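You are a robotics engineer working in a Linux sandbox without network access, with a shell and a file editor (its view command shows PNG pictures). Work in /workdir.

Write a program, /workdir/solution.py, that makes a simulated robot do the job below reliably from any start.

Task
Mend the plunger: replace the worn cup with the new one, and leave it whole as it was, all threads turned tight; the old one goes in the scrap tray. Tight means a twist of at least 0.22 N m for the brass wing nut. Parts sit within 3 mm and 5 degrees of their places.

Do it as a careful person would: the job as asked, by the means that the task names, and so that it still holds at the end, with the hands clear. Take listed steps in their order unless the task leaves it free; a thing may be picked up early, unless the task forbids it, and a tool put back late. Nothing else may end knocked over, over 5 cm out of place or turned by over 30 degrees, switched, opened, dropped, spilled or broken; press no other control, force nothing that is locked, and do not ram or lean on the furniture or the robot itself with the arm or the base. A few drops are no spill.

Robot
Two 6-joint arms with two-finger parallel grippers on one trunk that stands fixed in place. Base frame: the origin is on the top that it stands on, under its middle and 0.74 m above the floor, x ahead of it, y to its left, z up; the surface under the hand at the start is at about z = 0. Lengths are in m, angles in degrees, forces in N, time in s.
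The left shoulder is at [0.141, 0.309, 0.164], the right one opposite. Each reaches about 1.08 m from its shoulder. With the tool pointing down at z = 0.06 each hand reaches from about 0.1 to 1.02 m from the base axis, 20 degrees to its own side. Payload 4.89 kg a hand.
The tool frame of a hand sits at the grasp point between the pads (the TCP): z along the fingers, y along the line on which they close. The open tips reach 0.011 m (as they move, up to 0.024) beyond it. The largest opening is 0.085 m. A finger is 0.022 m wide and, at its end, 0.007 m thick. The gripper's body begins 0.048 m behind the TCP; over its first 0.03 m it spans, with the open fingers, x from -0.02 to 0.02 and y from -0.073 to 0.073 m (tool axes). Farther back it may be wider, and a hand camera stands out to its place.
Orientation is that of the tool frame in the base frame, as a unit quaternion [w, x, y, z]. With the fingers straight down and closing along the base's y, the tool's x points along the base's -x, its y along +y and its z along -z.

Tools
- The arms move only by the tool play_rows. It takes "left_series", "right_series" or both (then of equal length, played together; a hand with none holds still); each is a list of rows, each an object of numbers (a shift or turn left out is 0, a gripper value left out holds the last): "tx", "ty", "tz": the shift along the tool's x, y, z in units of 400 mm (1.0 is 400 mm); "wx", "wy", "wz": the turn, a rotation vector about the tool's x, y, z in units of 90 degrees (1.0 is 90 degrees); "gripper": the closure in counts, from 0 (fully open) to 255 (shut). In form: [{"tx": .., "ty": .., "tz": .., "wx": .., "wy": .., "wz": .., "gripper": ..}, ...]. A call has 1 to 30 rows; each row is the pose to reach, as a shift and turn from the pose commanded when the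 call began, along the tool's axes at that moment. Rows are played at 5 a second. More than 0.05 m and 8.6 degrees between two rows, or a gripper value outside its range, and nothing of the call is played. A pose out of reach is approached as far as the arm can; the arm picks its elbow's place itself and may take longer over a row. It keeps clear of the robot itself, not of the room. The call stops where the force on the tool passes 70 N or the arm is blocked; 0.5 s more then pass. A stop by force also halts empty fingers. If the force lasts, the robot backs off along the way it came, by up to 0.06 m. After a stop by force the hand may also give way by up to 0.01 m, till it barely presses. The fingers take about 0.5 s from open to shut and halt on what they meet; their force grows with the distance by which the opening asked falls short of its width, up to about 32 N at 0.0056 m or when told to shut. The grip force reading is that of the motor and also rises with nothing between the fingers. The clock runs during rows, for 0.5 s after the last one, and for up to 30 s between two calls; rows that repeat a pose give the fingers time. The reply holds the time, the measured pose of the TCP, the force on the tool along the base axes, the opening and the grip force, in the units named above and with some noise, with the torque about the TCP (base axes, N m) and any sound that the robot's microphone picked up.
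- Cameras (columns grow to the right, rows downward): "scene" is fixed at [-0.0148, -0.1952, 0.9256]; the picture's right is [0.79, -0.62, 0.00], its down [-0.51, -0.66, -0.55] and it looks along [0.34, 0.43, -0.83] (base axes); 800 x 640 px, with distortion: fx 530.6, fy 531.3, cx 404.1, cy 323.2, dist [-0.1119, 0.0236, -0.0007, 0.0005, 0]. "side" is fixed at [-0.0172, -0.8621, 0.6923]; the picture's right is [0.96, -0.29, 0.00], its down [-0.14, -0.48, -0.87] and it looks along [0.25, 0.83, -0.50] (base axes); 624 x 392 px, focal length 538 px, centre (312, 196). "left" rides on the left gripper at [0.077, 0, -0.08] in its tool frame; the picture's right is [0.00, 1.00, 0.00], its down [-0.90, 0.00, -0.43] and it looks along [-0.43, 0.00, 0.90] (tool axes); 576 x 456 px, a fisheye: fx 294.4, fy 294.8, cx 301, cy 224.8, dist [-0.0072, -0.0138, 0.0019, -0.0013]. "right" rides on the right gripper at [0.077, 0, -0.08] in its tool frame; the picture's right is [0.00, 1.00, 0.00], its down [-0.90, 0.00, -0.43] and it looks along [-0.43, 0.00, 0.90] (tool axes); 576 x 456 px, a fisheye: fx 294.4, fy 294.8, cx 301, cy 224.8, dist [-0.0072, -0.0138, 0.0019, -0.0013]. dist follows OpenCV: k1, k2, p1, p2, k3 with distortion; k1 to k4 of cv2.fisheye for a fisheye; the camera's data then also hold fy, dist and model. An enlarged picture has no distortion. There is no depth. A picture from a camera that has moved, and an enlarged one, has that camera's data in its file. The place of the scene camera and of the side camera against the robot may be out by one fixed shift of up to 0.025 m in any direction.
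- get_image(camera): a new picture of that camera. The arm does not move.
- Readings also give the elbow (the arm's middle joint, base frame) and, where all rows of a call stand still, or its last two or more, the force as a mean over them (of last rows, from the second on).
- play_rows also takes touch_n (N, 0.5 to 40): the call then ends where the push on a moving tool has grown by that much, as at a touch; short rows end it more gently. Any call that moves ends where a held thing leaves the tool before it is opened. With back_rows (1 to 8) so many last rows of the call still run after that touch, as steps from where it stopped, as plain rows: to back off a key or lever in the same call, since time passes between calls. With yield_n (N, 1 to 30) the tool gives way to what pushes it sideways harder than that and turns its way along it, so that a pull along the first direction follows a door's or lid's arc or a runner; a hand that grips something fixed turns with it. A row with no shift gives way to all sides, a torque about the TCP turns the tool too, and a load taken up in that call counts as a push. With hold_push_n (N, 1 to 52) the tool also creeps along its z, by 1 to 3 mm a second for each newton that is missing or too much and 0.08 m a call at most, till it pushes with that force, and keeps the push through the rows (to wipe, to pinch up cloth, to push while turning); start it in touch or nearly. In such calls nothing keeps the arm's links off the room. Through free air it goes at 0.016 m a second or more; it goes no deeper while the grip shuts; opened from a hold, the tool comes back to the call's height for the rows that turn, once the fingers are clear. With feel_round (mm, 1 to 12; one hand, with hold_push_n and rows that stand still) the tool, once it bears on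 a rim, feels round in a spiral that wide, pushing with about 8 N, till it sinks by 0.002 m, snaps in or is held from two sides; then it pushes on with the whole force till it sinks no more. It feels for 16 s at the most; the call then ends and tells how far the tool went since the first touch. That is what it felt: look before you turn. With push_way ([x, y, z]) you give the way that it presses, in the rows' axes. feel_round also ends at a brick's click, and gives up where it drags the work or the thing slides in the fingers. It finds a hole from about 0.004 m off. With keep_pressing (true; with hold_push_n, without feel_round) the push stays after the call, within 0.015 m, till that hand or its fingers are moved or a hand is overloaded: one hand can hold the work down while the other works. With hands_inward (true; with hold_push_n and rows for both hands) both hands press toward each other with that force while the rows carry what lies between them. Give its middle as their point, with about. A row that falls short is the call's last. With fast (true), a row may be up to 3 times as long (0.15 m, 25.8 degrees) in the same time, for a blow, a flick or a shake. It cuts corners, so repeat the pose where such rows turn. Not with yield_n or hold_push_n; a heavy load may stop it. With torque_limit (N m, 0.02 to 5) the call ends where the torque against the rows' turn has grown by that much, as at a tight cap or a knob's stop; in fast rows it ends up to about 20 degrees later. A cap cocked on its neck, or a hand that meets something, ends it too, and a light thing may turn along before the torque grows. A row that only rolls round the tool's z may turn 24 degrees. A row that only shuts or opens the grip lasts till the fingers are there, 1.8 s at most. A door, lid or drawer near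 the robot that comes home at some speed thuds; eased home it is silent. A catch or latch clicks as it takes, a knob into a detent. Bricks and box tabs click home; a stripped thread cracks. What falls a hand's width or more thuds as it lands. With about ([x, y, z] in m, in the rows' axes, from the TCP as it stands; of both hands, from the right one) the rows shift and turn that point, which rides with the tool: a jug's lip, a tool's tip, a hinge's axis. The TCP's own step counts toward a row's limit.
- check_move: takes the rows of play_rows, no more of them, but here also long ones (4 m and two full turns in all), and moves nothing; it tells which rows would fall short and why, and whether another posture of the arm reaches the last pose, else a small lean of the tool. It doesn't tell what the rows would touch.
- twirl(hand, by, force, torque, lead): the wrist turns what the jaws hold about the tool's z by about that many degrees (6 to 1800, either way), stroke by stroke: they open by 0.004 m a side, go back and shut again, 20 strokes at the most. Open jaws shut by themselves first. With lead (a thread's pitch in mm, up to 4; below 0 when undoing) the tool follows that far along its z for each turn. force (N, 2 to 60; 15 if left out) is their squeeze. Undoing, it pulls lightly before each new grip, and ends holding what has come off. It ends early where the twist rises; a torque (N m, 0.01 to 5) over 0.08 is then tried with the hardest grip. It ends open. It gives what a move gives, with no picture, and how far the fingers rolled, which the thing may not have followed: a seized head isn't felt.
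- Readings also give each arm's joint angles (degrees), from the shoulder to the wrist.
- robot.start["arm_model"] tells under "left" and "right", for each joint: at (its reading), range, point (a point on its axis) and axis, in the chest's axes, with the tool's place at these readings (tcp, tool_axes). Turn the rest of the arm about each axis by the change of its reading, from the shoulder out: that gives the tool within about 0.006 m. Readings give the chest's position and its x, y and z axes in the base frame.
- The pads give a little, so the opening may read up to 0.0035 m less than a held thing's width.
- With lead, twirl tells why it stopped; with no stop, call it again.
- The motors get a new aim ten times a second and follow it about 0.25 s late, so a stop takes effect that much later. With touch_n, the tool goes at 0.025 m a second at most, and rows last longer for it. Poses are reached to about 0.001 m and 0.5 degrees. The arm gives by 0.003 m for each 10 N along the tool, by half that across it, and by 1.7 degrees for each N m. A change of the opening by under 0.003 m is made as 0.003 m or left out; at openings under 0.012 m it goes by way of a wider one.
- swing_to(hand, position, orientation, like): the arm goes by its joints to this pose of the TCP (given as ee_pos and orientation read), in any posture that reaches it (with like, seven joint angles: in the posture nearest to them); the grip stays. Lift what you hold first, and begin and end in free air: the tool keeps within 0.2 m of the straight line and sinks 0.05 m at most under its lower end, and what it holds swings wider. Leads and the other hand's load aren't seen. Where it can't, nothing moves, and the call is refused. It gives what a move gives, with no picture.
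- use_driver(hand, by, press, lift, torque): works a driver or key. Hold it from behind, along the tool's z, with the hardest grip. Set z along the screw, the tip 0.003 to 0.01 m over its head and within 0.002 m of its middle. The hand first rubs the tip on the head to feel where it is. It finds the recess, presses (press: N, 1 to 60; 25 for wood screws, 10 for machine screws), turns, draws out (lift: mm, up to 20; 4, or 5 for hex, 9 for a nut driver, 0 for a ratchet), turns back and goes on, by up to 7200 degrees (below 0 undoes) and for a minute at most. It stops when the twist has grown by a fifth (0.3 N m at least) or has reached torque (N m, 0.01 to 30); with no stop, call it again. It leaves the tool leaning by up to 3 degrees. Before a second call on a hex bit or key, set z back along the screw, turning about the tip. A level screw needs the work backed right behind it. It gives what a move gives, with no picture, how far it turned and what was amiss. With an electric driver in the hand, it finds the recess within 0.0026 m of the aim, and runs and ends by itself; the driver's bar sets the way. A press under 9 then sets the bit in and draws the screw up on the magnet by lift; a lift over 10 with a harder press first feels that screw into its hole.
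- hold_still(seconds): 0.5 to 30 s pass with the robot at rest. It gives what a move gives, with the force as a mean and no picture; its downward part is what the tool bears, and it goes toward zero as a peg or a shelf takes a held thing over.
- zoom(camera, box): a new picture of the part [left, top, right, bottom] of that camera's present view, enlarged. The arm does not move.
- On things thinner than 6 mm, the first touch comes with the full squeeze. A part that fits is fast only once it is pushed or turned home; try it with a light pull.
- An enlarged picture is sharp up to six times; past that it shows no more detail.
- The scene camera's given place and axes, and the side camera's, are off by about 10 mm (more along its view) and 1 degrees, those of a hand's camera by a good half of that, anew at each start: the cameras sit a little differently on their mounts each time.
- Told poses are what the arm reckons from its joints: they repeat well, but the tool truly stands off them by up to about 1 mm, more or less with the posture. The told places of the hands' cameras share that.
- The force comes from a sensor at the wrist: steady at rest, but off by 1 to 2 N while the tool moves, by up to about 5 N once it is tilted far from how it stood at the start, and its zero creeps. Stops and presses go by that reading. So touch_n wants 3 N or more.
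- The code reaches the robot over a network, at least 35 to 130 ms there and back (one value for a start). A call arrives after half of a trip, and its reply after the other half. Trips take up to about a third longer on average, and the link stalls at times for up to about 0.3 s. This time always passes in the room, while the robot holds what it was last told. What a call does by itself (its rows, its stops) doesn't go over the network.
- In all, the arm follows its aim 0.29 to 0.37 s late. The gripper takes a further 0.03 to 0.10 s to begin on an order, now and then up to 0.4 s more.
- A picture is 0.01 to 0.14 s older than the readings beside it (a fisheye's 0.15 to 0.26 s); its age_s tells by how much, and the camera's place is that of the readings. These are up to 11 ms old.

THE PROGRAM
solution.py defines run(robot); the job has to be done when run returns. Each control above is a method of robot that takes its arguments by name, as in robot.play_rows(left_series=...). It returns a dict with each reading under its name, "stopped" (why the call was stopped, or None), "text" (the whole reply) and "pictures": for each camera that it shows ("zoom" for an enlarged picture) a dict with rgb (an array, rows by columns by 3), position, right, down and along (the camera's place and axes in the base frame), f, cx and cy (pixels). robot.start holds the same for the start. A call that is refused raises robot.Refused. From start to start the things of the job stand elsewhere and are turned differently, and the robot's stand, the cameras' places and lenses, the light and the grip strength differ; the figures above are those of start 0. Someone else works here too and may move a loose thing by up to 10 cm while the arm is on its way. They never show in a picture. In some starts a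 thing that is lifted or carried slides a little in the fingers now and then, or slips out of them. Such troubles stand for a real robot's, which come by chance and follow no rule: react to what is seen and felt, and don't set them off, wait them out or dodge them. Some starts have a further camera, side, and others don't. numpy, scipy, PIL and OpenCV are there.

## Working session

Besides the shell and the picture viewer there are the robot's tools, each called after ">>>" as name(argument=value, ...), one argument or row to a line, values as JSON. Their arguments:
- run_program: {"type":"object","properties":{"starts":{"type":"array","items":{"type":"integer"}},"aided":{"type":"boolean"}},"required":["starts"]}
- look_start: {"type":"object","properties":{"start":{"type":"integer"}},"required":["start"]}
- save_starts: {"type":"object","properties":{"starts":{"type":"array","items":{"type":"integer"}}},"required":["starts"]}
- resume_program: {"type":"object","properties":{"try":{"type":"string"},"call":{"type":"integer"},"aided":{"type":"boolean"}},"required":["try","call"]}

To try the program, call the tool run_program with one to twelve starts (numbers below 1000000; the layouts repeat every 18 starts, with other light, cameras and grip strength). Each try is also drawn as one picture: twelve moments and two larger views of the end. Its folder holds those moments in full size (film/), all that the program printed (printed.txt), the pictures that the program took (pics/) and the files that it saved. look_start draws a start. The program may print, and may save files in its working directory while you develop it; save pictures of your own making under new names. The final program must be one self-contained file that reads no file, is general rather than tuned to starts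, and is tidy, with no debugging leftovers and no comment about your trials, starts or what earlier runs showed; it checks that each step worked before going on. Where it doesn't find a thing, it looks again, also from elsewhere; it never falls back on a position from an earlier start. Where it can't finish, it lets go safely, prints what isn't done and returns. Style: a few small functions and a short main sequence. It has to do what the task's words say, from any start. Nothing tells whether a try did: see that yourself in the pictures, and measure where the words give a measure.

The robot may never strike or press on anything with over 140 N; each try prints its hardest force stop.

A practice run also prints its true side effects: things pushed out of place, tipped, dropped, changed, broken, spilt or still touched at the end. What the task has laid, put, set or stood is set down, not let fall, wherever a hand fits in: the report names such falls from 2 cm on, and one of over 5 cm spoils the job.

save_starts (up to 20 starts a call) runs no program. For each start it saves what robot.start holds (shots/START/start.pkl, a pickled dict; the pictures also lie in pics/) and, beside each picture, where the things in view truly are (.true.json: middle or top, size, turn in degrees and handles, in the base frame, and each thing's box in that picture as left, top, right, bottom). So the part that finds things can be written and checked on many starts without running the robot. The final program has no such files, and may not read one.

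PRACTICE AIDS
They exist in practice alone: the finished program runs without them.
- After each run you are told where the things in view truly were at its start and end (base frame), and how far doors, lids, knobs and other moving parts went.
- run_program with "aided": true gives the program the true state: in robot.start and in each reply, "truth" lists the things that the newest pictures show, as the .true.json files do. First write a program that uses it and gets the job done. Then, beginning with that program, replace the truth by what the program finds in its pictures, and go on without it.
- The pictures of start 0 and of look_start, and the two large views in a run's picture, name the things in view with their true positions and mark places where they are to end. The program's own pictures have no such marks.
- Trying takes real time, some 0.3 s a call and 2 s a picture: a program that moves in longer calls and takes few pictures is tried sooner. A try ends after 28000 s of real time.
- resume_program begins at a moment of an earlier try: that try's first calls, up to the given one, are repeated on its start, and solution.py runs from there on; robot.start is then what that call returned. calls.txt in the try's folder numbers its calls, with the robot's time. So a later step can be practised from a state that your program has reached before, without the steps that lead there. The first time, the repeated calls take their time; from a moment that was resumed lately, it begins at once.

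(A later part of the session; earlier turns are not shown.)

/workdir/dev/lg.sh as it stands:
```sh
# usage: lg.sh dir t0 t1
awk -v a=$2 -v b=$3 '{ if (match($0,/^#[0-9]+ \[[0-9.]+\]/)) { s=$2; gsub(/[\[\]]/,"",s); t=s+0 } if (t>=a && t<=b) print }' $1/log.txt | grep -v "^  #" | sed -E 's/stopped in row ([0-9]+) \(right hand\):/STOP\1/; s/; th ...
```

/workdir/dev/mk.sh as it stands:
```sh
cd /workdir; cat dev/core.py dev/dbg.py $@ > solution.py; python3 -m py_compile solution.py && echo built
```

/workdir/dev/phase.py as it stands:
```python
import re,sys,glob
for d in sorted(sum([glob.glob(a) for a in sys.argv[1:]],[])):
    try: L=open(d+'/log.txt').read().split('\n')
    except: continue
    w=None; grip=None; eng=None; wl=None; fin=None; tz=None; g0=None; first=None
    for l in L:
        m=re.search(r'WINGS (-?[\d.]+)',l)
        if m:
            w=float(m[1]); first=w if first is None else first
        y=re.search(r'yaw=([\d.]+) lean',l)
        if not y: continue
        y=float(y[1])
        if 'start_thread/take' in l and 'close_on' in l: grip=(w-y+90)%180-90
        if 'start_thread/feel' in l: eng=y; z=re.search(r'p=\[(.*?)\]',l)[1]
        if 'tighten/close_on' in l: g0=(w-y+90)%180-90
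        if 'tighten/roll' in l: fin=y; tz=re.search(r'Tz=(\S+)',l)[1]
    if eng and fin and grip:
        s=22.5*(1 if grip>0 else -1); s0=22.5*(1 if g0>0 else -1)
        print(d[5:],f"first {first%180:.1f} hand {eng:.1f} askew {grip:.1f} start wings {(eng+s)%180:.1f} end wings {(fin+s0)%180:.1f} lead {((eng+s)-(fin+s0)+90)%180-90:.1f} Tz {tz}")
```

>>> run_program(
  starts=[414,417,419,421,422],
  aided=true,
)

```text
start 414: the program ran to its end; ended at 522 s after 450 calls; force stops 0; side effects: none; picture: runs/034_start414/film.png
truly, at the start (base frame, m): new cup middle [0.36, 0.194, 0.009], turned 0.0 degrees; brass follower middle [0.27, 0.15, 0.084], turned -90.0 degrees; red valve ring middle [0.27, 0.15, 0.104], turned -90.0 degrees; brass wing nut middle [0.27, 0.15, 0.123], turned -90.0 degrees; worn cup middle [0.27, 0.15, 0.075], turned -90.0 degrees; scrap top [0.26, -0.065, 0.004], turned -90.0 degrees; leaflet middle [0.565, 0.336, 0.133], turned -82.0 degrees; scrap tray middle [0.26, -0.065, 0.015], turned -90.0 degrees
truly, at the end (base frame, m): new cup middle [0.271, 0.15, 0.075], turned -1.0 degrees; brass follower middle [0.27, 0.151, 0.084], turned -15.0 degrees; red valve ring middle [0.204, 0.266, 0.006], turned -105.0 degrees; brass wing nut middle [0.388, 0.217, 0.013], turned 52.0 degrees; worn cup middle [0.261, -0.067, 0.013], turned -104.0 degrees; scrap top [0.26, -0.065, 0.004], turned -90.0 degrees; scrap tray middle [0.26, -0.065, 0.015], turned -90.0 degrees
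[203] SWAPPED wing nut 0
[306] swapping: the follower did not come off the stem
[335] swapping: the follower found no table under it
[348] swapping: the follower found no table under it
[389] SWAPPED follower 0
[517] The plunger is mended.

start 417: the program ran to its end; ended at 473 s after 484 calls; force stops 0; side effects: none; picture: runs/034_start417/film.png
truly, at the start (base frame, m): new cup middle [0.198, 0.303, 0.009], turned 95.0 degrees; brass follower middle [0.27, 0.05, 0.084], turned -90.0 degrees; red valve ring middle [0.27, 0.05, 0.104], turned -90.0 degrees; brass wing nut middle [0.27, 0.05, 0.123], turned -90.0 degrees; worn cup middle [0.27, 0.05, 0.075], turned -90.0 degrees; scrap top [0.26, -0.165, 0.004], turned -90.0 degrees; leaflet middle [0.51, 0.286, 0.133], turned -84.0 degrees
truly, at the end (base frame, m): new cup middle [0.271, 0.05, 0.075], turned -130.0 degrees; brass follower middle [0.27, 0.05, 0.084], turned -150.0 degrees; red valve ring middle [0.204, 0.168, 0.006], turned -135.0 degrees; brass wing nut middle [0.306, 0.18, 0.013], turned 53.0 degrees; worn cup middle [0.261, -0.166, 0.013], turned -105.0 degrees; scrap top [0.26, -0.165, 0.004], turned -90.0 degrees; scrap tray middle [0.26, -0.165, 0.015], turned -90.0 degrees
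[214] SWAPPED wing nut 0
[290] swapping: the wing nut is not where it was
[345] SWAPPED follower 0
[468] The plunger is mended.

start 419: the program ran to its end; ended at 551 s after 449 calls; force stops 0; side effects: none; picture: runs/034_start419/film.png
truly, at the start (base frame, m): new cup middle [0.232, 0.116, 0.009], turned -163.0 degrees; brass follower middle [0.12, 0.05, 0.084], turned -90.0 degrees; red valve ring middle [0.12, 0.05, 0.104], turned -90.0 degrees; brass wing nut middle [0.12, 0.05, 0.123], turned -90.0 degrees; worn cup middle [0.12, 0.05, 0.075], turned -90.0 degrees; scrap top [0.11, -0.165, 0.004], turned -90.0 degrees; leaflet middle [0.385, 0.15, 0.133], turned -88.0 degrees
truly, at the end (base frame, m): new cup middle [0.162, 0.205, 0.009], turned -163.0 degrees; brass follower middle [0.2, -0.027, 0.014], turned 0.0 degrees; red valve ring middle [0.199, 0.128, 0.006], turned 0.0 degrees; brass wing nut middle [0.054, 0.166, 0.013], turned 53.0 degrees; worn cup middle [0.121, 0.05, 0.075], turned -90.0 degrees; scrap top [0.11, -0.165, 0.004], turned -90.0 degrees; leaflet middle [0.385, 0.15, 0.133], turned -88.0 degrees; scrap tray middle [0.11, -0.165, 0.015], turned -90.0 degrees
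[196] SWAPPED wing nut 0
[302] swapping: the follower did not come off the stem
[322] swapping: there is no place in reach for the follower
[345] swapping: the follower slipped out of the fingers
[366] swapping: the follower is not where it was
[382] swapping: there is no place in reach for the follower
[407] swapping: there is no place in reach for the follower
[428] swapping: there is no place in reach for the follower
[448] swapping: there is no place in reach for the follower
[469] swapping: there is no place in reach for the follower
[492] swapping: there is no place in reach for the follower
[514] swapping: there is no place in reach for the follower
[535] swapping: there is no place in reach for the follower
[535] Not done: swapping, and what comes after it.

start 421: the program ran to its end; ended at 582 s after 535 calls; force stops 0; side effects: none; picture: runs/034_start421/film.png
truly, at the start (base frame, m): new cup middle [0.258, 0.237, 0.009], turned -10.0 degrees; brass follower middle [0.17, 0.15, 0.084], turned -90.0 degrees; red valve ring middle [0.17, 0.15, 0.104], turned -90.0 degrees; brass wing nut middle [0.17, 0.15, 0.123], turned -90.0 degrees; worn cup middle [0.17, 0.15, 0.075], turned -90.0 degrees; scrap top [0.16, -0.065, 0.004], turned -90.0 degrees; leaflet middle [0.444, 0.357, 0.133], turned -79.0 degrees; scrap tray middle [0.16, -0.065, 0.015], turned -90.0 degrees
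truly, at the end (base frame, m): new cup middle [0.169, 0.15, 0.075], turned 139.0 degrees; brass follower middle [0.17, 0.151, 0.084], turned -60.0 degrees; red valve ring middle [0.283, 0.037, 0.006], turned -60.0 degrees; brass wing nut middle [0.114, 0.244, 0.013], turned -52.0 degrees; worn cup middle [0.161, -0.066, 0.013], turned -104.0 degrees; scrap top [0.16, -0.065, 0.004], turned -90.0 degrees; scrap tray middle [0.16, -0.065, 0.015], turned -90.0 degrees
[197] SWAPPED wing nut 0
[319] swapping: the follower found no table under it
[353] swapping: the follower slipped out of the fingers
[398] swapping: the follower found no table under it
[445] SWAPPED follower 0
[576] The plunger is mended.

start 422: the program ran to its end; ended at 536 s after 448 calls; force stops 0; side effects: none; picture: runs/034_start422/film.png
truly, at the start (base frame, m): new cup middle [0.328, 0.009, 0.009], turned 15.0 degrees; brass follower middle [0.22, 0.1, 0.084], turned -90.0 degrees; red valve ring middle [0.22, 0.1, 0.104], turned -90.0 degrees; brass wing nut middle [0.22, 0.1, 0.123], turned -90.0 degrees; worn cup middle [0.22, 0.1, 0.075], turned -90.0 degrees; scrap top [0.21, -0.115, 0.004], turned -90.0 degrees; leaflet middle [0.547, 0.14, 0.133], turned -91.0 degrees
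truly, at the end (base frame, m): new cup middle [0.219, 0.1, 0.075], turned 164.0 degrees; brass follower middle [0.22, 0.1, 0.084], turned 133.0 degrees; red valve ring middle [0.153, 0.218, 0.006], turned -30.0 degrees; brass wing nut middle [0.334, -0.012, 0.013], turned 53.0 degrees; worn cup middle [0.212, -0.112, 0.013], turned -15.0 degrees; scrap top [0.21, -0.115, 0.004], turned -90.0 degrees; scrap tray middle [0.21, -0.115, 0.015], turned -90.0 degrees
[215] SWAPPED wing nut 0
[341] swapping: the follower found no table under it
[396] SWAPPED follower 0
[529] The plunger is mended.
```

```bash
cd /workdir; for s in 414 419; do grep -B3 -A4 "did not come off" runs/034_start$s/log.txt | sed -E 's/stopped in row ([0-9]+) \(right hand\):/STOP\1/' | cut -c1-220; echo; done; grep -n "look_round" runs/034_start422/log.txt | cut -c1-120 | awk '/zoom|get_image/' | head -30
```

```text
#227 [303.2] take/grasp/feel p=[0.2709, 0.149, 0.1074] yaw=254.9 lean=-0.0 F=[-0.1, 0.2, -0.4] Tz=-0.01 w=0.0631 g=0.2 
#228 [304.3] take/grasp/close_on/grip p=[0.271, 0.1489, 0.1074] yaw=254.9 lean=-0.0 F=[0.2, 0.2, 0.0] Tz=-0.01 w=0.0329 g=33.8 
#229 [306.3] take/draw_off/feel p=[0.2702, 0.1491, 0.1316] yaw=254.9 lean=-0.0 F=[0.8, 1.4, -0.8] Tz=0.02 w=0.0112 g=33.7 STOP7 the held thing left the tool; the commanded pose is now the measured one
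## swapping: the follower did not come off the stem
#230 [307.6] free_hand/grip p=[0.2701, 0.1491, 0.1316] yaw=254.9 lean=-0.0 F=[0.5, 0.3, -0.3] Tz=-0.03 w=0.0748 g=0.2 
#231 [309.1] free_hand/rise/shift/move p=[0.2703, 0.1489, 0.2002] yaw=254.9 lean=-0.0 F=[0.4, 0.3, -0.4] Tz=-0.02 w=0.0748 g=0.0 
  #232 zoom take/find_upright/find/on_stem/locate [245, 151, 345, 245]
   FIT follower guess=[0.2707 0.1489 0.076 ] -> [0.2707 0.1481 0.0714] shown=[0.9  0.67 0.69] TRUE [0.27 0.15 0.07] tilt=0 yaw=-91.0 err=[ 0.7 -1.9  1.4]

#229 [298.0] take/grasp/feel p=[0.1213, 0.051, 0.1076] yaw=254.9 lean=0.0 F=[0.5, 0.1, -0.1] Tz=0.01 w=0.0636 g=0.2 
#230 [299.8] take/grasp/close_on/grip p=[0.1213, 0.0511, 0.1077] yaw=254.9 lean=0.0 F=[-0.3, 0.3, 0.4] Tz=0.0 w=0.0328 g=36.7 
#231 [302.4] take/draw_off/feel p=[0.1213, 0.0509, 0.1581] yaw=254.9 lean=0.0 F=[0.2, -0.2, -0.5] Tz=-0.01 w=0.0 g=29.5 STOP11 the held thing left the tool; the commanded pose is now the measured one
## swapping: the follower did not come off the stem
#232 [304.0] free_hand/grip p=[0.1213, 0.0509, 0.1583] yaw=254.9 lean=0.0 F=[0.4, -0.2, -0.7] Tz=-0.02 w=0.0756 g=0.1 
#233 [305.4] free_hand/rise/shift/move p=[0.1213, 0.0507, 0.2001] yaw=254.9 lean=0.0 F=[0.1, 0.2, -0.1] Tz=-0.02 w=0.0756 g=0.1 
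  #234 zoom take/find_upright/find/on_stem/locate [245, 156, 346, 251]
   FIT follower guess=[0.121  0.0506 0.076 ] -> [0.1208 0.0501 0.0708] shown=[0.9  0.67 0.69] TRUE [0.12 0.05 0.07] tilt=0 yaw=-85.0 err=[0.8 0.1 0.8]

163:  #155 get_image lay_aside/take/find_upright/find/look_round/find_tray/views/wide 
164:  #156 get_image lay_aside/take/find_upright/find/look_round/on_table/wide 
165:  #157 zoom lay_aside/take/find_upright/find/look_round/on_table/standing/locate [63, 30, 121, 108]
300:  #342 get_image lay_aside/take/find_upright/find/look_round/find_tray/views/wide 
301:  #343 get_image lay_aside/take/find_upright/find/look_round/on_table/wide 
302:  #344 zoom lay_aside/take/find_upright/find/look_round/on_table/standing/locate [130, 218, 197, 284]
304:  #345 get_image lay_aside/take/find_upright/find/look_round/on_table/wide 
305:  #346 zoom lay_aside/take/find_upright/find/look_round/on_table/standing/locate [249, 324, 309, 362]
307:  #347 get_image lay_aside/take/find_upright/find/look_round/on_table/wide 
308:  #348 zoom lay_aside/take/find_upright/find/look_round/on_table/standing/locate [129, 122, 205, 205]
```

```bash
cd /workdir; cp dev/core.py dev/core_v10.py; bash dev/mk.sh
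```

```text
built
```

>>> run_program(
  starts=[414,418,430,431,432,433,434,435,436,437,438,439],
)

```text
start 414: the program ran to its end; ended at 616 s after 486 calls; force stops 0; side effects: none; picture: runs/035_start414/film.png
truly, at the start (base frame, m): new cup middle [0.36, 0.194, 0.009], turned 0.0 degrees; brass follower middle [0.27, 0.15, 0.084], turned -90.0 degrees; red valve ring middle [0.27, 0.15, 0.104], turned -90.0 degrees; brass wing nut middle [0.27, 0.15, 0.123], turned -90.0 degrees; worn cup middle [0.27, 0.15, 0.075], turned -90.0 degrees; scrap top [0.26, -0.065, 0.004], turned -90.0 degrees; leaflet middle [0.565, 0.336, 0.133], turned -82.0 degrees; scrap tray middle [0.26, -0.065, 0.015], turned -90.0 degrees
truly, at the end (base frame, m): new cup middle [0.27, 0.151, 0.075], turned 0.0 degrees; brass follower middle [0.271, 0.15, 0.084], turned -106.0 degrees; red valve ring middle [0.271, 0.15, 0.104], turned -90.0 degrees; brass wing nut middle [0.27, 0.15, 0.123], turned 81.0 degrees; worn cup middle [0.261, -0.067, 0.013], turned -121.0 degrees; scrap top [0.26, -0.065, 0.004], turned -90.0 degrees; scrap tray middle [0.26, -0.065, 0.015], turned -90.0 degrees
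[306] putting on the follower: the follower slipped out of the fingers
[338] putting on the follower: the follower slipped out of the fingers
[368] putting on the follower: the follower slipped out of the fingers
[609] The plunger is mended.

start 418: the program ran to its end; ended at 537 s after 484 calls; force stops 0; side effects: none; picture: runs/035_start418/film.png
truly, at the start (base frame, m): new cup middle [-0.002, 0.111, 0.009], turned 153.0 degrees; brass follower middle [0.12, 0.05, 0.084], turned -90.0 degrees; red valve ring middle [0.12, 0.05, 0.104], turned -90.0 degrees; brass wing nut middle [0.12, 0.05, 0.123], turned -90.0 degrees; worn cup middle [0.12, 0.05, 0.075], turned -90.0 degrees; scrap top [0.11, -0.165, 0.004], turned -90.0 degrees; leaflet middle [0.39, 0.192, 0.133], turned -108.0 degrees
truly, at the end (base frame, m): new cup middle [0.12, 0.051, 0.074], turned 152.0 degrees; brass follower middle [0.12, 0.05, 0.084], turned -75.0 degrees; red valve ring middle [0.12, 0.05, 0.104], turned -135.0 degrees; brass wing nut middle [0.12, 0.05, 0.123], turned 80.0 degrees; worn cup middle [0.11, -0.163, 0.013], turned -10.0 degrees; scrap top [0.11, -0.165, 0.004], turned -90.0 degrees; leaflet middle [0.39, 0.192, 0.133], turned -108.0 degrees; scrap tray middle [0.11, -0.165, 0.015], turned -90.0 degrees
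[530] The plunger is mended.

start 430: the program ran to its end; ended at 515 s after 371 calls; force stops 0; side effects: none; picture: runs/035_start430/film.png
truly, at the start (base frame, m): new cup middle [0.219, 0.1, 0.009], turned -143.0 degrees; brass follower middle [0.12, 0.05, 0.084], turned -90.0 degrees; red valve ring middle [0.12, 0.05, 0.104], turned -90.0 degrees; brass wing nut middle [0.12, 0.05, 0.123], turned -90.0 degrees; worn cup middle [0.12, 0.05, 0.075], turned -90.0 degrees; scrap top [0.11, -0.165, 0.004], turned -90.0 degrees; leaflet middle [0.421, 0.037, 0.133], turned -98.0 degrees
truly, at the end (base frame, m): new cup middle [0.119, 0.05, 0.075], turned -142.0 degrees; brass follower middle [0.12, 0.05, 0.084], turned -90.0 degrees; red valve ring middle [0.12, 0.051, 0.104], turned -120.0 degrees; brass wing nut middle [0.12, 0.05, 0.123], turned 80.0 degrees; worn cup middle [0.112, -0.166, 0.013], turned 0.0 degrees; scrap top [0.11, -0.165, 0.004], turned -90.0 degrees; leaflet middle [0.421, 0.037, 0.133], turned -98.0 degrees; scrap tray middle [0.11, -0.165, 0.015], turned -90.0 degrees
[508] The plunger is mended.

start 431: the program ran to its end; ended at 543 s after 378 calls; force stops 0; side effects: none; picture: runs/035_start431/film.png
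truly, at the start (base frame, m): new cup middle [-0.003, 0.175, 0.009], turned 93.0 degrees; brass follower middle [0.12, 0.05, 0.084], turned -90.0 degrees; red valve ring middle [0.12, 0.05, 0.104], turned -90.0 degrees; brass wing nut middle [0.12, 0.05, 0.123], turned -90.0 degrees; worn cup middle [0.12, 0.05, 0.075], turned -90.0 degrees; scrap top [0.11, -0.165, 0.004], turned -90.0 degrees; leaflet middle [0.399, 0.055, 0.133], turned -92.0 degrees
truly, at the end (base frame, m): new cup middle [0.12, 0.051, 0.075], turned 93.0 degrees; brass follower middle [0.12, 0.05, 0.084], turned -30.0 degrees; red valve ring middle [0.12, 0.051, 0.104], turned -75.0 degrees; brass wing nut middle [0.12, 0.05, 0.123], turned 80.0 degrees; worn cup middle [0.111, -0.165, 0.013], turned -90.0 degrees; scrap top [0.11, -0.165, 0.004], turned -90.0 degrees; leaflet middle [0.399, 0.055, 0.133], turned -92.0 degrees; scrap tray middle [0.11, -0.165, 0.015], turned -90.0 degrees
[536] The plunger is mended.

start 432: the program ran to its end; ended at 510 s after 372 calls; force stops 0; side effects: none; picture: runs/035_start432/film.png
truly, at the start (base frame, m): new cup middle [0.36, 0.194, 0.009], turned 0.0 degrees; brass follower middle [0.27, 0.15, 0.084], turned -90.0 degrees; red valve ring middle [0.27, 0.15, 0.104], turned -90.0 degrees; brass wing nut middle [0.27, 0.15, 0.123], turned -90.0 degrees; worn cup middle [0.27, 0.15, 0.075], turned -90.0 degrees; scrap top [0.26, -0.065, 0.004], turned -90.0 degrees; leaflet middle [0.565, 0.336, 0.133], turned -82.0 degrees
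truly, at the end (base frame, m): new cup middle [0.27, 0.15, 0.075], turned 0.0 degrees; brass follower middle [0.27, 0.15, 0.084], turned -90.0 degrees; red valve ring middle [0.27, 0.15, 0.104], turned -90.0 degrees; brass wing nut middle [0.27, 0.15, 0.123], turned 80.0 degrees; worn cup middle [0.263, -0.065, 0.013], turned -121.0 degrees; scrap top [0.26, -0.065, 0.004], turned -90.0 degrees; scrap tray middle [0.26, -0.065, 0.015], turned -90.0 degrees
[503] The plunger is mended.

start 433: the program ran to its end; ended at 497 s after 367 calls; force stops 0; side effects: none; picture: runs/035_start433/film.png
truly, at the start (base frame, m): new cup middle [0.134, 0.266, 0.009], turned -151.0 degrees; brass follower middle [0.17, 0.15, 0.084], turned -90.0 degrees; red valve ring middle [0.17, 0.15, 0.104], turned -90.0 degrees; brass wing nut middle [0.17, 0.15, 0.123], turned -90.0 degrees; worn cup middle [0.17, 0.15, 0.075], turned -90.0 degrees; scrap top [0.16, -0.065, 0.004], turned -90.0 degrees; leaflet middle [0.407, 0.396, 0.133], turned -109.0 degrees
truly, at the end (base frame, m): new cup middle [0.171, 0.15, 0.075], turned -152.0 degrees; brass follower middle [0.17, 0.151, 0.084], turned 180.0 degrees; red valve ring middle [0.171, 0.15, 0.104], turned -90.0 degrees; brass wing nut middle [0.17, 0.15, 0.123], turned 129.0 degrees; worn cup middle [0.162, -0.066, 0.013], turned -104.0 degrees; scrap top [0.16, -0.065, 0.004], turned -90.0 degrees; scrap tray middle [0.16, -0.065, 0.015], turned -90.0 degrees
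[490] The plunger is mended.

start 434: the program ran to its end; ended at 519 s after 373 calls; force stops 0; side effects: none; picture: runs/035_start434/film.png
truly, at the start (base frame, m): new cup middle [0.196, 0.28, 0.009], turned -12.0 degrees; brass follower middle [0.22, 0.15, 0.084], turned -90.0 degrees; red valve ring middle [0.22, 0.15, 0.104], turned -90.0 degrees; brass wing nut middle [0.22, 0.15, 0.123], turned -90.0 degrees; worn cup middle [0.22, 0.15, 0.075], turned -90.0 degrees; scrap top [0.21, -0.065, 0.004], turned -90.0 degrees; leaflet middle [0.516, 0.178, 0.133], turned -103.0 degrees
truly, at the end (base frame, m): new cup middle [0.22, 0.15, 0.075], turned -12.0 degrees; brass follower middle [0.22, 0.151, 0.084], turned 0.0 degrees; red valve ring middle [0.22, 0.15, 0.104], turned -165.0 degrees; brass wing nut middle [0.22, 0.15, 0.123], turned 79.0 degrees; worn cup middle [0.211, -0.064, 0.013], turned -31.0 degrees; scrap top [0.21, -0.065, 0.004], turned -90.0 degrees; scrap tray middle [0.21, -0.065, 0.015], turned -90.0 degrees; leaflet middle [0.516, 0.178, 0.133], turned -103.0 degrees
[512] The plunger is mended.

start 435: the program ran to its end; ended at 533 s after 386 calls; force stops 0; side effects: none; picture: runs/035_start435/film.png
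truly, at the start (base frame, m): new cup middle [0.198, 0.303, 0.009], turned 95.0 degrees; brass follower middle [0.27, 0.05, 0.084], turned -90.0 degrees; red valve ring middle [0.27, 0.05, 0.104], turned -90.0 degrees; brass wing nut middle [0.27, 0.05, 0.123], turned -90.0 degrees; worn cup middle [0.27, 0.05, 0.075], turned -90.0 degrees; scrap top [0.26, -0.165, 0.004], turned -90.0 degrees; leaflet middle [0.51, 0.286, 0.133], turned -84.0 degrees
truly, at the end (base frame, m): new cup middle [0.27, 0.05, 0.075], turned 94.0 degrees; brass follower middle [0.269, 0.05, 0.084], turned -90.0 degrees; red valve ring middle [0.27, 0.05, 0.104], turned -90.0 degrees; brass wing nut middle [0.27, 0.05, 0.123], turned 81.0 degrees; worn cup middle [0.259, -0.167, 0.013], turned -121.0 degrees; scrap top [0.26, -0.165, 0.004], turned -90.0 degrees; scrap tray middle [0.26, -0.165, 0.015], turned -90.0 degrees
[526] The plunger is mended.

start 436: the program ran to its end; ended at 556 s after 472 calls; force stops 0; side effects: none; picture: runs/035_start436/film.png
truly, at the start (base frame, m): new cup middle [-0.002, 0.111, 0.009], turned 153.0 degrees; brass follower middle [0.12, 0.05, 0.084], turned -90.0 degrees; red valve ring middle [0.12, 0.05, 0.104], turned -90.0 degrees; brass wing nut middle [0.12, 0.05, 0.123], turned -90.0 degrees; worn cup middle [0.12, 0.05, 0.075], turned -90.0 degrees; scrap top [0.11, -0.165, 0.004], turned -90.0 degrees; leaflet middle [0.39, 0.192, 0.133], turned -108.0 degrees
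truly, at the end (base frame, m): new cup middle [0.12, 0.05, 0.075], turned 152.0 degrees; brass follower middle [0.12, 0.05, 0.084], turned -90.0 degrees; red valve ring middle [0.12, 0.05, 0.104], turned -105.0 degrees; brass wing nut middle [0.12, 0.05, 0.123], turned 82.0 degrees; worn cup middle [0.112, -0.165, 0.013], turned 0.0 degrees; scrap top [0.11, -0.165, 0.004], turned -90.0 degrees; leaflet middle [0.39, 0.192, 0.133], turned -108.0 degrees; scrap tray middle [0.11, -0.165, 0.015], turned -90.0 degrees
[549] The plunger is mended.

start 437: the program ran to its end; ended at 494 s after 370 calls; force stops 0; side effects: none; picture: runs/035_start437/film.png
truly, at the start (base frame, m): new cup middle [0.232, 0.116, 0.009], turned -163.0 degrees; brass follower middle [0.12, 0.05, 0.084], turned -90.0 degrees; red valve ring middle [0.12, 0.05, 0.104], turned -90.0 degrees; brass wing nut middle [0.12, 0.05, 0.123], turned -90.0 degrees; worn cup middle [0.12, 0.05, 0.075], turned -90.0 degrees; scrap top [0.11, -0.165, 0.004], turned -90.0 degrees; leaflet middle [0.385, 0.15, 0.133], turned -88.0 degrees
truly, at the end (base frame, m): new cup middle [0.121, 0.05, 0.075], turned -162.0 degrees; brass follower middle [0.12, 0.05, 0.084], turned -135.0 degrees; red valve ring middle [0.119, 0.05, 0.104], turned -105.0 degrees; brass wing nut middle [0.12, 0.05, 0.123], turned 82.0 degrees; worn cup middle [0.11, -0.167, 0.013], turned -147.0 degrees; scrap top [0.11, -0.166, 0.004], turned -90.0 degrees; leaflet middle [0.385, 0.15, 0.133], turned -88.0 degrees; scrap tray middle [0.11, -0.166, 0.015], turned -90.0 degrees
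[488] The plunger is mended.

start 438: the program ran to its end; ended at 531 s after 389 calls; force stops 0; side effects: none; picture: runs/035_start438/film.png
truly, at the start (base frame, m): new cup middle [0.122, 0.29, 0.009], turned -164.0 degrees; brass follower middle [0.12, 0.1, 0.084], turned -90.0 degrees; red valve ring middle [0.12, 0.1, 0.104], turned -90.0 degrees; brass wing nut middle [0.12, 0.1, 0.123], turned -90.0 degrees; worn cup middle [0.12, 0.1, 0.075], turned -90.0 degrees; scrap top [0.11, -0.115, 0.004], turned -90.0 degrees
truly, at the end (base frame, m): new cup middle [0.12, 0.101, 0.075], turned -164.0 degrees; brass follower middle [0.12, 0.1, 0.084], turned -119.0 degrees; red valve ring middle [0.12, 0.1, 0.104], turned -77.0 degrees; brass wing nut middle [0.12, 0.1, 0.123], turned 128.0 degrees; worn cup middle [0.112, -0.115, 0.013], turned -167.0 degrees; scrap top [0.11, -0.115, 0.004], turned -90.0 degrees; leaflet middle [0.375, 0.175, 0.133], turned -81.0 degrees; scrap tray middle [0.11, -0.115, 0.015], turned -90.0 degrees
[327] putting on the valve ring: the valve ring is not where it was
[524] The plunger is mended.

start 439: the program ran to its end; ended at 1110 s after 1311 calls; force stops 0; side effects: none; picture: runs/035_start439/film.png
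truly, at the start (base frame, m): new cup middle [0.258, 0.237, 0.009], turned -10.0 degrees; brass follower middle [0.17, 0.15, 0.084], turned -90.0 degrees; red valve ring middle [0.17, 0.15, 0.104], turned -90.0 degrees; brass wing nut middle [0.17, 0.15, 0.123], turned -90.0 degrees; worn cup middle [0.17, 0.15, 0.075], turned -90.0 degrees; scrap top [0.16, -0.065, 0.004], turned -90.0 degrees; leaflet middle [0.444, 0.357, 0.133], turned -79.0 degrees; scrap tray middle [0.16, -0.065, 0.015], turned -90.0 degrees
truly, at the end (base frame, m): new cup middle [0.17, 0.151, 0.075], turned -10.0 degrees; brass follower middle [0.17, 0.15, 0.084], turned -105.0 degrees; red valve ring middle [0.171, 0.15, 0.104], turned -90.0 degrees; brass wing nut middle [0.17, 0.15, 0.123], turned 97.0 degrees; worn cup middle [0.162, -0.064, 0.013], turned -31.0 degrees; scrap top [0.16, -0.065, 0.004], turned -90.0 degrees; scrap tray middle [0.16, -0.065, 0.015], turned -90.0 degrees
[169] taking off the wing nut: the wing nut slipped out of the fingers
[198] taking off the wing nut: the wing nut slipped out of the fingers
[287] taking off the follower: the follower slipped out of the fingers
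[630] taking off the follower: the follower slipped out of the fingers
[775] taking off the follower: the follower is not where it was
[1102] The plunger is mended.
```

```bash
cd /workdir; python3 dev/phase.py 'runs/035_*' | awk '{printf "%s ", $NF}'; echo; bash dev/lg.sh runs/035_start439 285 800 160 | grep -E "ENDS|^##|set_down/feel|rearrange/(feel|grip)|-> \[" | cut -c1-150 | head -70
```

```text
0.47 0.42 0.54 0.45 0.55 0.34 0.53 0.39 0.4 0.46 0.41 0.37 
## taking off the follower: the follower slipped out of the fingers
   FIT new cup guess=[0.2588 0.2385 0.003 ] -> [ 0.2583  0.2368 -0.0009] shown=[1. 1. 1.]
   FIT wing nut guess=[0.2757 0.1189 0.003 ] -> [ 0.2785  0.1231 -0.003 ] shown=[0.77 1.  ]
   FIT valve ring guess=[0.3033 0.0186 0.003 ] -> [ 0.3028  0.0191 -0.0003] shown=[1. 1.]
   ENDS [0.163  0.3653 0.019 ] 185 []
#328 [349.9] rearrange/grip p=[0.1896,0.0798,0.3598] yaw=180.2 F=[-0.7,-1.2,-0.2] Tz=0.0 w=0.0635 g=0.0 
#666 [411.9] rearrange/feel p=[0.1666,0.3645,0.0208] yaw=345.3 lean=-30.1 F=[-1.1,-0.7,0.5] Tz=-0.13 w=0.0635 g=0.5 STOP15 the force on the tool chang
#668 [415.1] rearrange/grip p=[0.1667,0.3642,0.0262] yaw=345.1 lean=-30.1 F=[-1.0,-1.3,-1.1] Tz=-0.16 w=0.044 g=40.8 
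#702 [436.9] set_down/feel p=[0.0364,0.1855,0.0265] yaw=179.9 lean=-30.3 F=[0.8,-0.3,0.1] Tz=0.07 w=0.044 g=40.7 STOP11 the force on the tool changed 
   ENDS [0.0409 0.1849 0.019 ] 340 []
#748 [479.6] rearrange/grip p=[0.0919,0.2368,0.2204] yaw=224.9 F=[-0.3,-0.9,0.2] Tz=0.01 w=0.0633 g=0.1 
#753 [489.9] rearrange/feel p=[0.0434,0.1846,0.0206] yaw=159.6 lean=20.1 F=[-0.5,-0.5,1.3] Tz=-0.06 w=0.0633 g=0.1 STOP15 the force on the tool change
#755 [493.1] rearrange/grip p=[0.0432,0.184,0.0259] yaw=159.6 lean=20.2 F=[-0.7,-1.4,-0.4] Tz=-0.09 w=0.0445 g=40.9 
#769 [505.0] set_down/feel p=[0.1115,0.2472,0.032] yaw=150.2 lean=-34.8 F=[-1.0,-0.5,-0.1] Tz=0.09 w=0.0445 g=40.5 right hand out of reach,approached 
   ENDS [0.113  0.2439 0.019 ] 330 []
#818 [548.1] rearrange/grip p=[0.1843,0.2628,0.2205] yaw=195.1 F=[-0.3,-0.8,0.4] Tz=0.0 w=0.0628 g=0.1 
#823 [556.7] rearrange/feel p=[0.1132,0.2439,0.018] yaw=150.0 F=[0.2,-1.4,1.4] Tz=0.0 w=0.0628 g=0.1 STOP15 the force on the tool changed by as much a
#825 [560.0] rearrange/grip p=[0.1131,0.2438,0.0232] yaw=150.0 F=[0.4,-1.5,0.3] Tz=-0.01 w=0.0445 g=40.1 
#831 [569.9] set_down/feel p=[0.2123,0.3047,0.0233] yaw=150.1 F=[-0.2,-0.4,-1.2] Tz=0.0 w=0.044 g=38.4 STOP11 the force on the tool changed by as much
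   ENDS [0.2131 0.3061 0.019 ] 330 []
#881 [613.2] rearrange/grip p=[0.2834,0.3254,0.2203] yaw=195.1 F=[0.2,0.0,0.2] Tz=0.0 w=0.0628 g=0.1 
#886 [625.2] rearrange/feel p=[0.2171,0.3035,0.0209] yaw=329.8 lean=-35.3 F=[0.4,-0.2,1.5] Tz=-0.08 w=0.0633 g=0.7 STOP15 the force on the tool change
#888 [628.5] rearrange/grip p=[0.217,0.3031,0.0268] yaw=329.7 lean=-34.8 F=[-0.5,-0.6,-0.4] Tz=-0.08 w=0.0445 g=41.0 
## taking off the follower: the follower slipped out of the fingers
   FIT new cup guess=[0.2604 0.2365 0.003 ] -> [0.2594 0.2369 0.0003] shown=[1. 1. 1.]
   FIT wing nut guess=[0.279  0.1211 0.003 ] -> [ 0.2781  0.1216 -0.0027] shown=[0.88 1.  ]
   FIT valve ring guess=[0.3009 0.0318 0.003 ] -> [ 0.3031  0.0191 -0.0006] shown=[0.56 0.69]
   ENDS [0.224  0.3078 0.019 ] 270 []
#968 [666.3] rearrange/grip p=[0.2759,0.367,0.2201] yaw=225.0 F=[0.0,-0.3,0.3] Tz=-0.01 w=0.0633 g=0.1 
#973 [675.9] rearrange/feel p=[0.2247,0.3059,0.0201] yaw=270.2 lean=-15.0 F=[0.5,-0.4,0.6] Tz=0.02 w=0.0633 g=0.1 STOP15 the force on the tool changed
#975 [679.2] rearrange/grip p=[0.2247,0.3059,0.0257] yaw=270.0 lean=-15.0 F=[0.1,0.1,-0.6] Tz=-0.01 w=0.0445 g=40.2 
#981 [691.5] set_down/feel p=[0.229,0.058,0.0272] yaw=225.1 lean=55.0 F=[-2.4,-0.7,-2.1] Tz=0.08 w=0.0445 g=40.5 STOP10 the force on the tool changed 
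   ENDS [0.2265 0.0444 0.019 ] 220 []
#1027 [733.5] rearrange/grip p=[0.2797,0.0985,0.2201] yaw=224.9 F=[-0.1,-0.8,-0.2] Tz=0.0 w=0.0628 g=0.0 
#1032 [742.9] rearrange/feel p=[0.2229,0.0412,0.0211] yaw=220.1 lean=-35.0 F=[1.1,-0.9,1.7] Tz=0.08 w=0.0628 g=0.1 STOP15 the force on the tool change
#1034 [746.1] rearrange/grip p=[0.2228,0.0415,0.0268] yaw=219.8 lean=-35.0 F=[0.6,-0.2,-0.9] Tz=0.06 w=0.044 g=40.6 
#1068 [762.6] set_down/feel p=[0.1785,0.2647,0.0247] yaw=209.5 lean=54.8 F=[-3.1,-0.8,-1.4] Tz=0.04 w=0.0435 g=39.3 the right forearm leant on somethi
   FIT follower guess=[0.1762 0.2631 0.003 ] -> [ 0.1755  0.2632 -0.0003] shown=[0.5 1.  1. ]
## taking off the follower: the follower is not where it was
   FIT follower guess=[0.2433 0.3225 0.003 ] -> [ 0.2465  0.3224 -0.0014] shown=[0.83 1.   0.71]
   FIT follower guess=[ 0.2465  0.3224 -0.0014] -> [0.2463 0.3222 0.    ] shown=[0.96 1.   0.73]
   FIT follower guess=[0.2463 0.3222 0.    ] -> [0.2464 0.3225 0.0001] shown=[0.9  1.   0.65]
#1095 [796.6] set_down/feel p=[0.2757,0.3316,0.0368] yaw=119.9 F=[-0.6,-0.7,-1.0] Tz=0.0 w=0.0328 g=40.3 STOP10 the force on the tool changed by as mu
```

```bash
cd /workdir; grep -E "^#(106[3-9]|1070|76[6-9]|770) " runs/035_start439/log.txt | sed -E 's/^(#[0-9]+ \[[0-9.]+\]) ([a-z_]+\/)*([a-z_]+\/[a-z_]+) /\1 \3 /' | cut -c1-330; echo; grep -l "leant" runs/*/log.txt; grep -h "leant" runs/*/log.txt | sed -E 's/^(#[0-9]+ \[[0-9.]+\]) ([a-z_]+\/)*([a-z_]+\/[a-z_]+) /\1 \3 /' | cut -c1-260; ls runs/035_start439/film
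```

```text
#766 [498.9] follow/move p=[0.0431, 0.1833, 0.2002] yaw=150.2 lean=-35.0 F=[0.1, -0.9, -2.2] Tz=0.06 w=0.0445 g=40.7 
#767 [500.7] follow/move p=[0.1108, 0.2469, 0.2001] yaw=150.2 lean=-34.8 F=[-0.3, -1.5, -1.3] Tz=0.13 w=0.0445 g=40.6 
#768 [502.5] follow/move p=[0.1108, 0.2464, 0.0684] yaw=150.2 lean=-34.8 F=[-0.2, -0.8, -1.4] Tz=0.09 w=0.0445 g=40.3 
#769 [505.0] set_down/feel p=[0.1115, 0.2472, 0.032] yaw=150.2 lean=-34.8 F=[-1.0, -0.5, -0.1] Tz=0.09 w=0.0445 g=40.5 right hand out of reach, approached as far as the arm can: row 10 (row 10: the arm would meet the robot's body | stopped in row 10 (right hand): the force on the tool changed by as much as was asked; the command
#770 [506.7] release/grip p=[0.1117, 0.2471, 0.032] yaw=150.3 lean=-35.0 F=[0.3, -0.4, 0.1] Tz=0.03 w=0.0628 g=0.1 
#1064 [752.1] follow/move p=[0.222, 0.0415, 0.2003] yaw=219.8 lean=-35.0 F=[0.6, 0.0, -2.0] Tz=0.05 w=0.044 g=40.7 
#1065 [755.6] follow/move p=[0.223, 0.0418, 0.2005] yaw=209.5 lean=54.9 F=[-2.9, -0.4, -1.6] Tz=0.08 w=0.044 g=40.3 
#1066 [758.0] follow/move p=[0.1785, 0.2647, 0.1994] yaw=209.5 lean=54.9 F=[-2.3, -1.0, -2.3] Tz=-0.02 w=0.044 g=40.8 
#1067 [759.8] follow/move p=[0.1783, 0.2647, 0.0666] yaw=209.6 lean=54.8 F=[-3.3, -0.3, -1.5] Tz=0.13 w=0.0435 g=39.4 
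#1068 [762.6] set_down/feel p=[0.1785, 0.2647, 0.0247] yaw=209.5 lean=54.8 F=[-3.1, -0.8, -1.4] Tz=0.04 w=0.0435 g=39.3 the right forearm leant on something, up to 5 N | stopped in row 11 (right hand): the force on the tool changed by as much as was asked; the commanded pose now 
#1069 [764.3] release/grip p=[0.1784, 0.2645, 0.0258] yaw=209.6 lean=55.0 F=[-3.1, -1.2, -0.7] Tz=-0.01 w=0.0628 g=0.1 
#1070 [766.2] shift/move p=[0.1788, 0.2644, 0.2007] yaw=209.4 lean=55.3 F=[-2.6, -0.9, -0.4] Tz=-0.02 w=0.0628 g=0.1 

runs/020_start145/log.txt
runs/035_start439/log.txt
#286 [350.4] follow/move p=[0.4246, 0.0973, 0.3219] yaw=210.3 lean=40.7 F=[1.2, 0.5, -3.1] Tz=-0.01 w=0.0328 g=23.5 the right forearm leant on something, up to 89 N | hardest press of base, trunk or arm so far: 59 N | stopped in row 11 (right hand): the arm wa
#292 [352.3] follow/move p=[0.4269, 0.0978, 0.3206] yaw=210.3 lean=40.2 F=[0.8, 0.4, -2.6] Tz=0.0 w=0.0328 g=23.5 the right forearm leant on something, up to 35 N | hardest press of base, trunk or arm so far: 59 N
#293 [353.2] follow/move p=[0.4261, 0.098, 0.3209] yaw=210.1 lean=40.3 F=[0.8, 0.6, -2.2] Tz=0.01 w=0.0328 g=23.4 the right forearm leant on something, up to 38 N | hardest press of base, trunk or arm so far: 59 N | stopped in row 2 (right hand): the arm was b
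#299 [355.1] follow/move p=[0.4262, 0.0977, 0.3212] yaw=210.2 lean=40.3 F=[0.9, 0.6, -2.9] Tz=0.02 w=0.0328 g=23.6 the right forearm leant on something, up to 22 N | hardest press of base, trunk or arm so far: 59 N
#300 [356.1] follow/move p=[0.4247, 0.0982, 0.3214] yaw=210.0 lean=40.6 F=[1.3, 0.3, -3.6] Tz=-0.03 w=0.0328 g=23.2 the right forearm leant on something, up to 58 N | hardest press of base, trunk or arm so far: 59 N | stopped in row 2 (right hand): the arm was
#306 [357.9] follow/move p=[0.4266, 0.097, 0.3218] yaw=210.0 lean=40.1 F=[0.8, 0.4, -3.0] Tz=0.0 w=0.0328 g=23.8 the right forearm leant on something, up to 19 N | hardest press of base, trunk or arm so far: 59 N
#307 [358.9] follow/move p=[0.4259, 0.0976, 0.3219] yaw=209.7 lean=40.2 F=[1.0, 0.2, -3.4] Tz=-0.02 w=0.0328 g=23.3 the right forearm leant on something, up to 57 N | hardest press of base, trunk or arm so far: 59 N | stopped in row 2 (right hand): the arm was
#313 [360.8] follow/move p=[0.4262, 0.0974, 0.3225] yaw=209.7 lean=40.2 F=[1.0, 0.0, -3.0] Tz=-0.04 w=0.0328 g=24.0 the right forearm leant on something, up to 22 N | hardest press of base, trunk or arm so far: 59 N
#314 [361.6] follow/move p=[0.4255, 0.0982, 0.3227] yaw=209.5 lean=40.3 F=[1.0, 0.1, -2.5] Tz=-0.05 w=0.0328 g=23.9 the right forearm leant on something, up to 49 N | hardest press of base, trunk or arm so far: 59 N | stopped in row 2 (right hand): the arm was
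#320 [363.5] follow/move p=[0.4258, 0.0975, 0.323] yaw=209.6 lean=40.3 F=[1.0, 0.3, -2.9] Tz=-0.03 w=0.0328 g=23.5 the right forearm leant on something, up to 18 N | hardest press of base, trunk or arm so far: 59 N
#321 [364.5] follow/move p=[0.4246, 0.0981, 0.3235] yaw=209.5 lean=40.5 F=[1.1, 0.3, -3.1] Tz=-0.02 w=0.0328 g=23.1 the right forearm leant on something, up to 60 N | hardest press of base, trunk or arm so far: 59 N | stopped in row 2 (right hand): the arm was
#327 [366.3] follow/move p=[0.4269, 0.0967, 0.3234] yaw=209.4 lean=39.9 F=[0.7, 0.2, -3.0] Tz=-0.02 w=0.0328 g=23.6 the right forearm leant on something, up to 28 N | hardest press of base, trunk or arm so far: 59 N
#328 [367.2] follow/move p=[0.4262, 0.0972, 0.3237] yaw=209.3 lean=40.2 F=[0.8, 0.3, -3.2] Tz=-0.02 w=0.0328 g=23.5 the right forearm leant on something, up to 51 N | hardest press of base, trunk or arm so far: 59 N | stopped in row 2 (right hand): the arm was
#334 [369.1] follow/move p=[0.4262, 0.0978, 0.3244] yaw=209.4 lean=40.1 F=[0.7, 0.3, -2.8] Tz=-0.01 w=0.0328 g=23.7 the right forearm leant on something, up to 20 N | hardest press of base, trunk or arm so far: 59 N
#335 [370.0] follow/move p=[0.4239, 0.0982, 0.3255] yaw=209.0 lean=40.5 F=[1.4, 0.1, -3.4] Tz=-0.04 w=0.0328 g=23.6 the right forearm leant on something, up to 74 N | hardest press of base, trunk or arm so far: 64 N | stopped in row 2 (right hand): the arm was
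#341 [371.9] follow/move p=[0.4244, 0.0983, 0.326] yaw=209.1 lean=40.5 F=[1.1, 0.0, -3.0] Tz=-0.05 w=0.0328 g=23.7 the right forearm leant on something, up to 61 N | hardest press of base, trunk or arm so far: 64 N
#342 [372.8] follow/move p=[0.424, 0.0986, 0.3259] yaw=209.1 lean=40.5 F=[1.1, 0.3, -3.2] Tz=-0.03 w=0.0328 g=24.0 the right forearm leant on something, up to 69 N | hardest press of base, trunk or arm so far: 64 N | stopped in row 2 (right hand): the arm was 
#348 [374.7] follow/move p=[0.4269, 0.0973, 0.3255] yaw=209.3 lean=39.9 F=[0.8, 0.5, -2.9] Tz=0.01 w=0.0328 g=23.8 the right forearm leant on something, up to 14 N | hardest press of base, trunk or arm so far: 64 N
#349 [375.6] follow/move p=[0.4259, 0.0979, 0.3258] yaw=209.1 lean=40.1 F=[1.0, 0.1, -3.1] Tz=-0.05 w=0.0328 g=23.4 the right forearm leant on something, up to 44 N | hardest press of base, trunk or arm so far: 64 N | stopped in row 2 (right hand): the arm was
#355 [377.4] follow/move p=[0.426, 0.0975, 0.3262] yaw=209.2 lean=40.1 F=[0.8, 0.2, -3.0] Tz=-0.02 w=0.0328 g=23.3 the right forearm leant on something, up to 21 N | hardest press of base, trunk or arm so far: 64 N
#356 [378.3] follow/move p=[0.4254, 0.098, 0.3266] yaw=209.2 lean=40.3 F=[1.0, 0.1, -2.7] Tz=-0.03 w=0.0328 g=23.7 the right forearm leant on something, up to 40 N | hardest press of base, trunk or arm so far: 64 N | stopped in row 2 (right hand): the arm was 
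#362 [380.2] follow/move p=[0.4258, 0.0973, 0.3268] yaw=209.3 lean=40.2 F=[0.8, 0.0, -2.9] Tz=-0.05 w=0.0328 g=23.2 the right forearm leant on something, up to 20 N | hardest press of base, trunk or arm so far: 64 N
#363 [381.1] follow/move p=[0.4249, 0.0981, 0.3272] yaw=208.9 lean=40.4 F=[0.8, 0.1, -2.5] Tz=-0.03 w=0.0328 g=23.3 the right forearm leant on something, up to 63 N | hardest press of base, trunk or arm so far: 64 N | stopped in row 2 (right hand): the arm was
#1068 [762.6] set_down/feel p=[0.1785, 0.2647, 0.0247] yaw=209.5 lean=54.8 F=[-3.1, -0.8, -1.4] Tz=0.04 w=0.0435 g=39.3 the right forearm leant on something, up to 5 N | stopped in row 11 (right hand): the force on the tool changed by as much as was asked; the
00_0s.png
01_37s.png
02_85s.png
03_125s.png
04_177s.png
05_272s.png
06_372s.png
07_567s.png
08_665s.png
09_779s.png
10_959s.png
11_1110s.png
```

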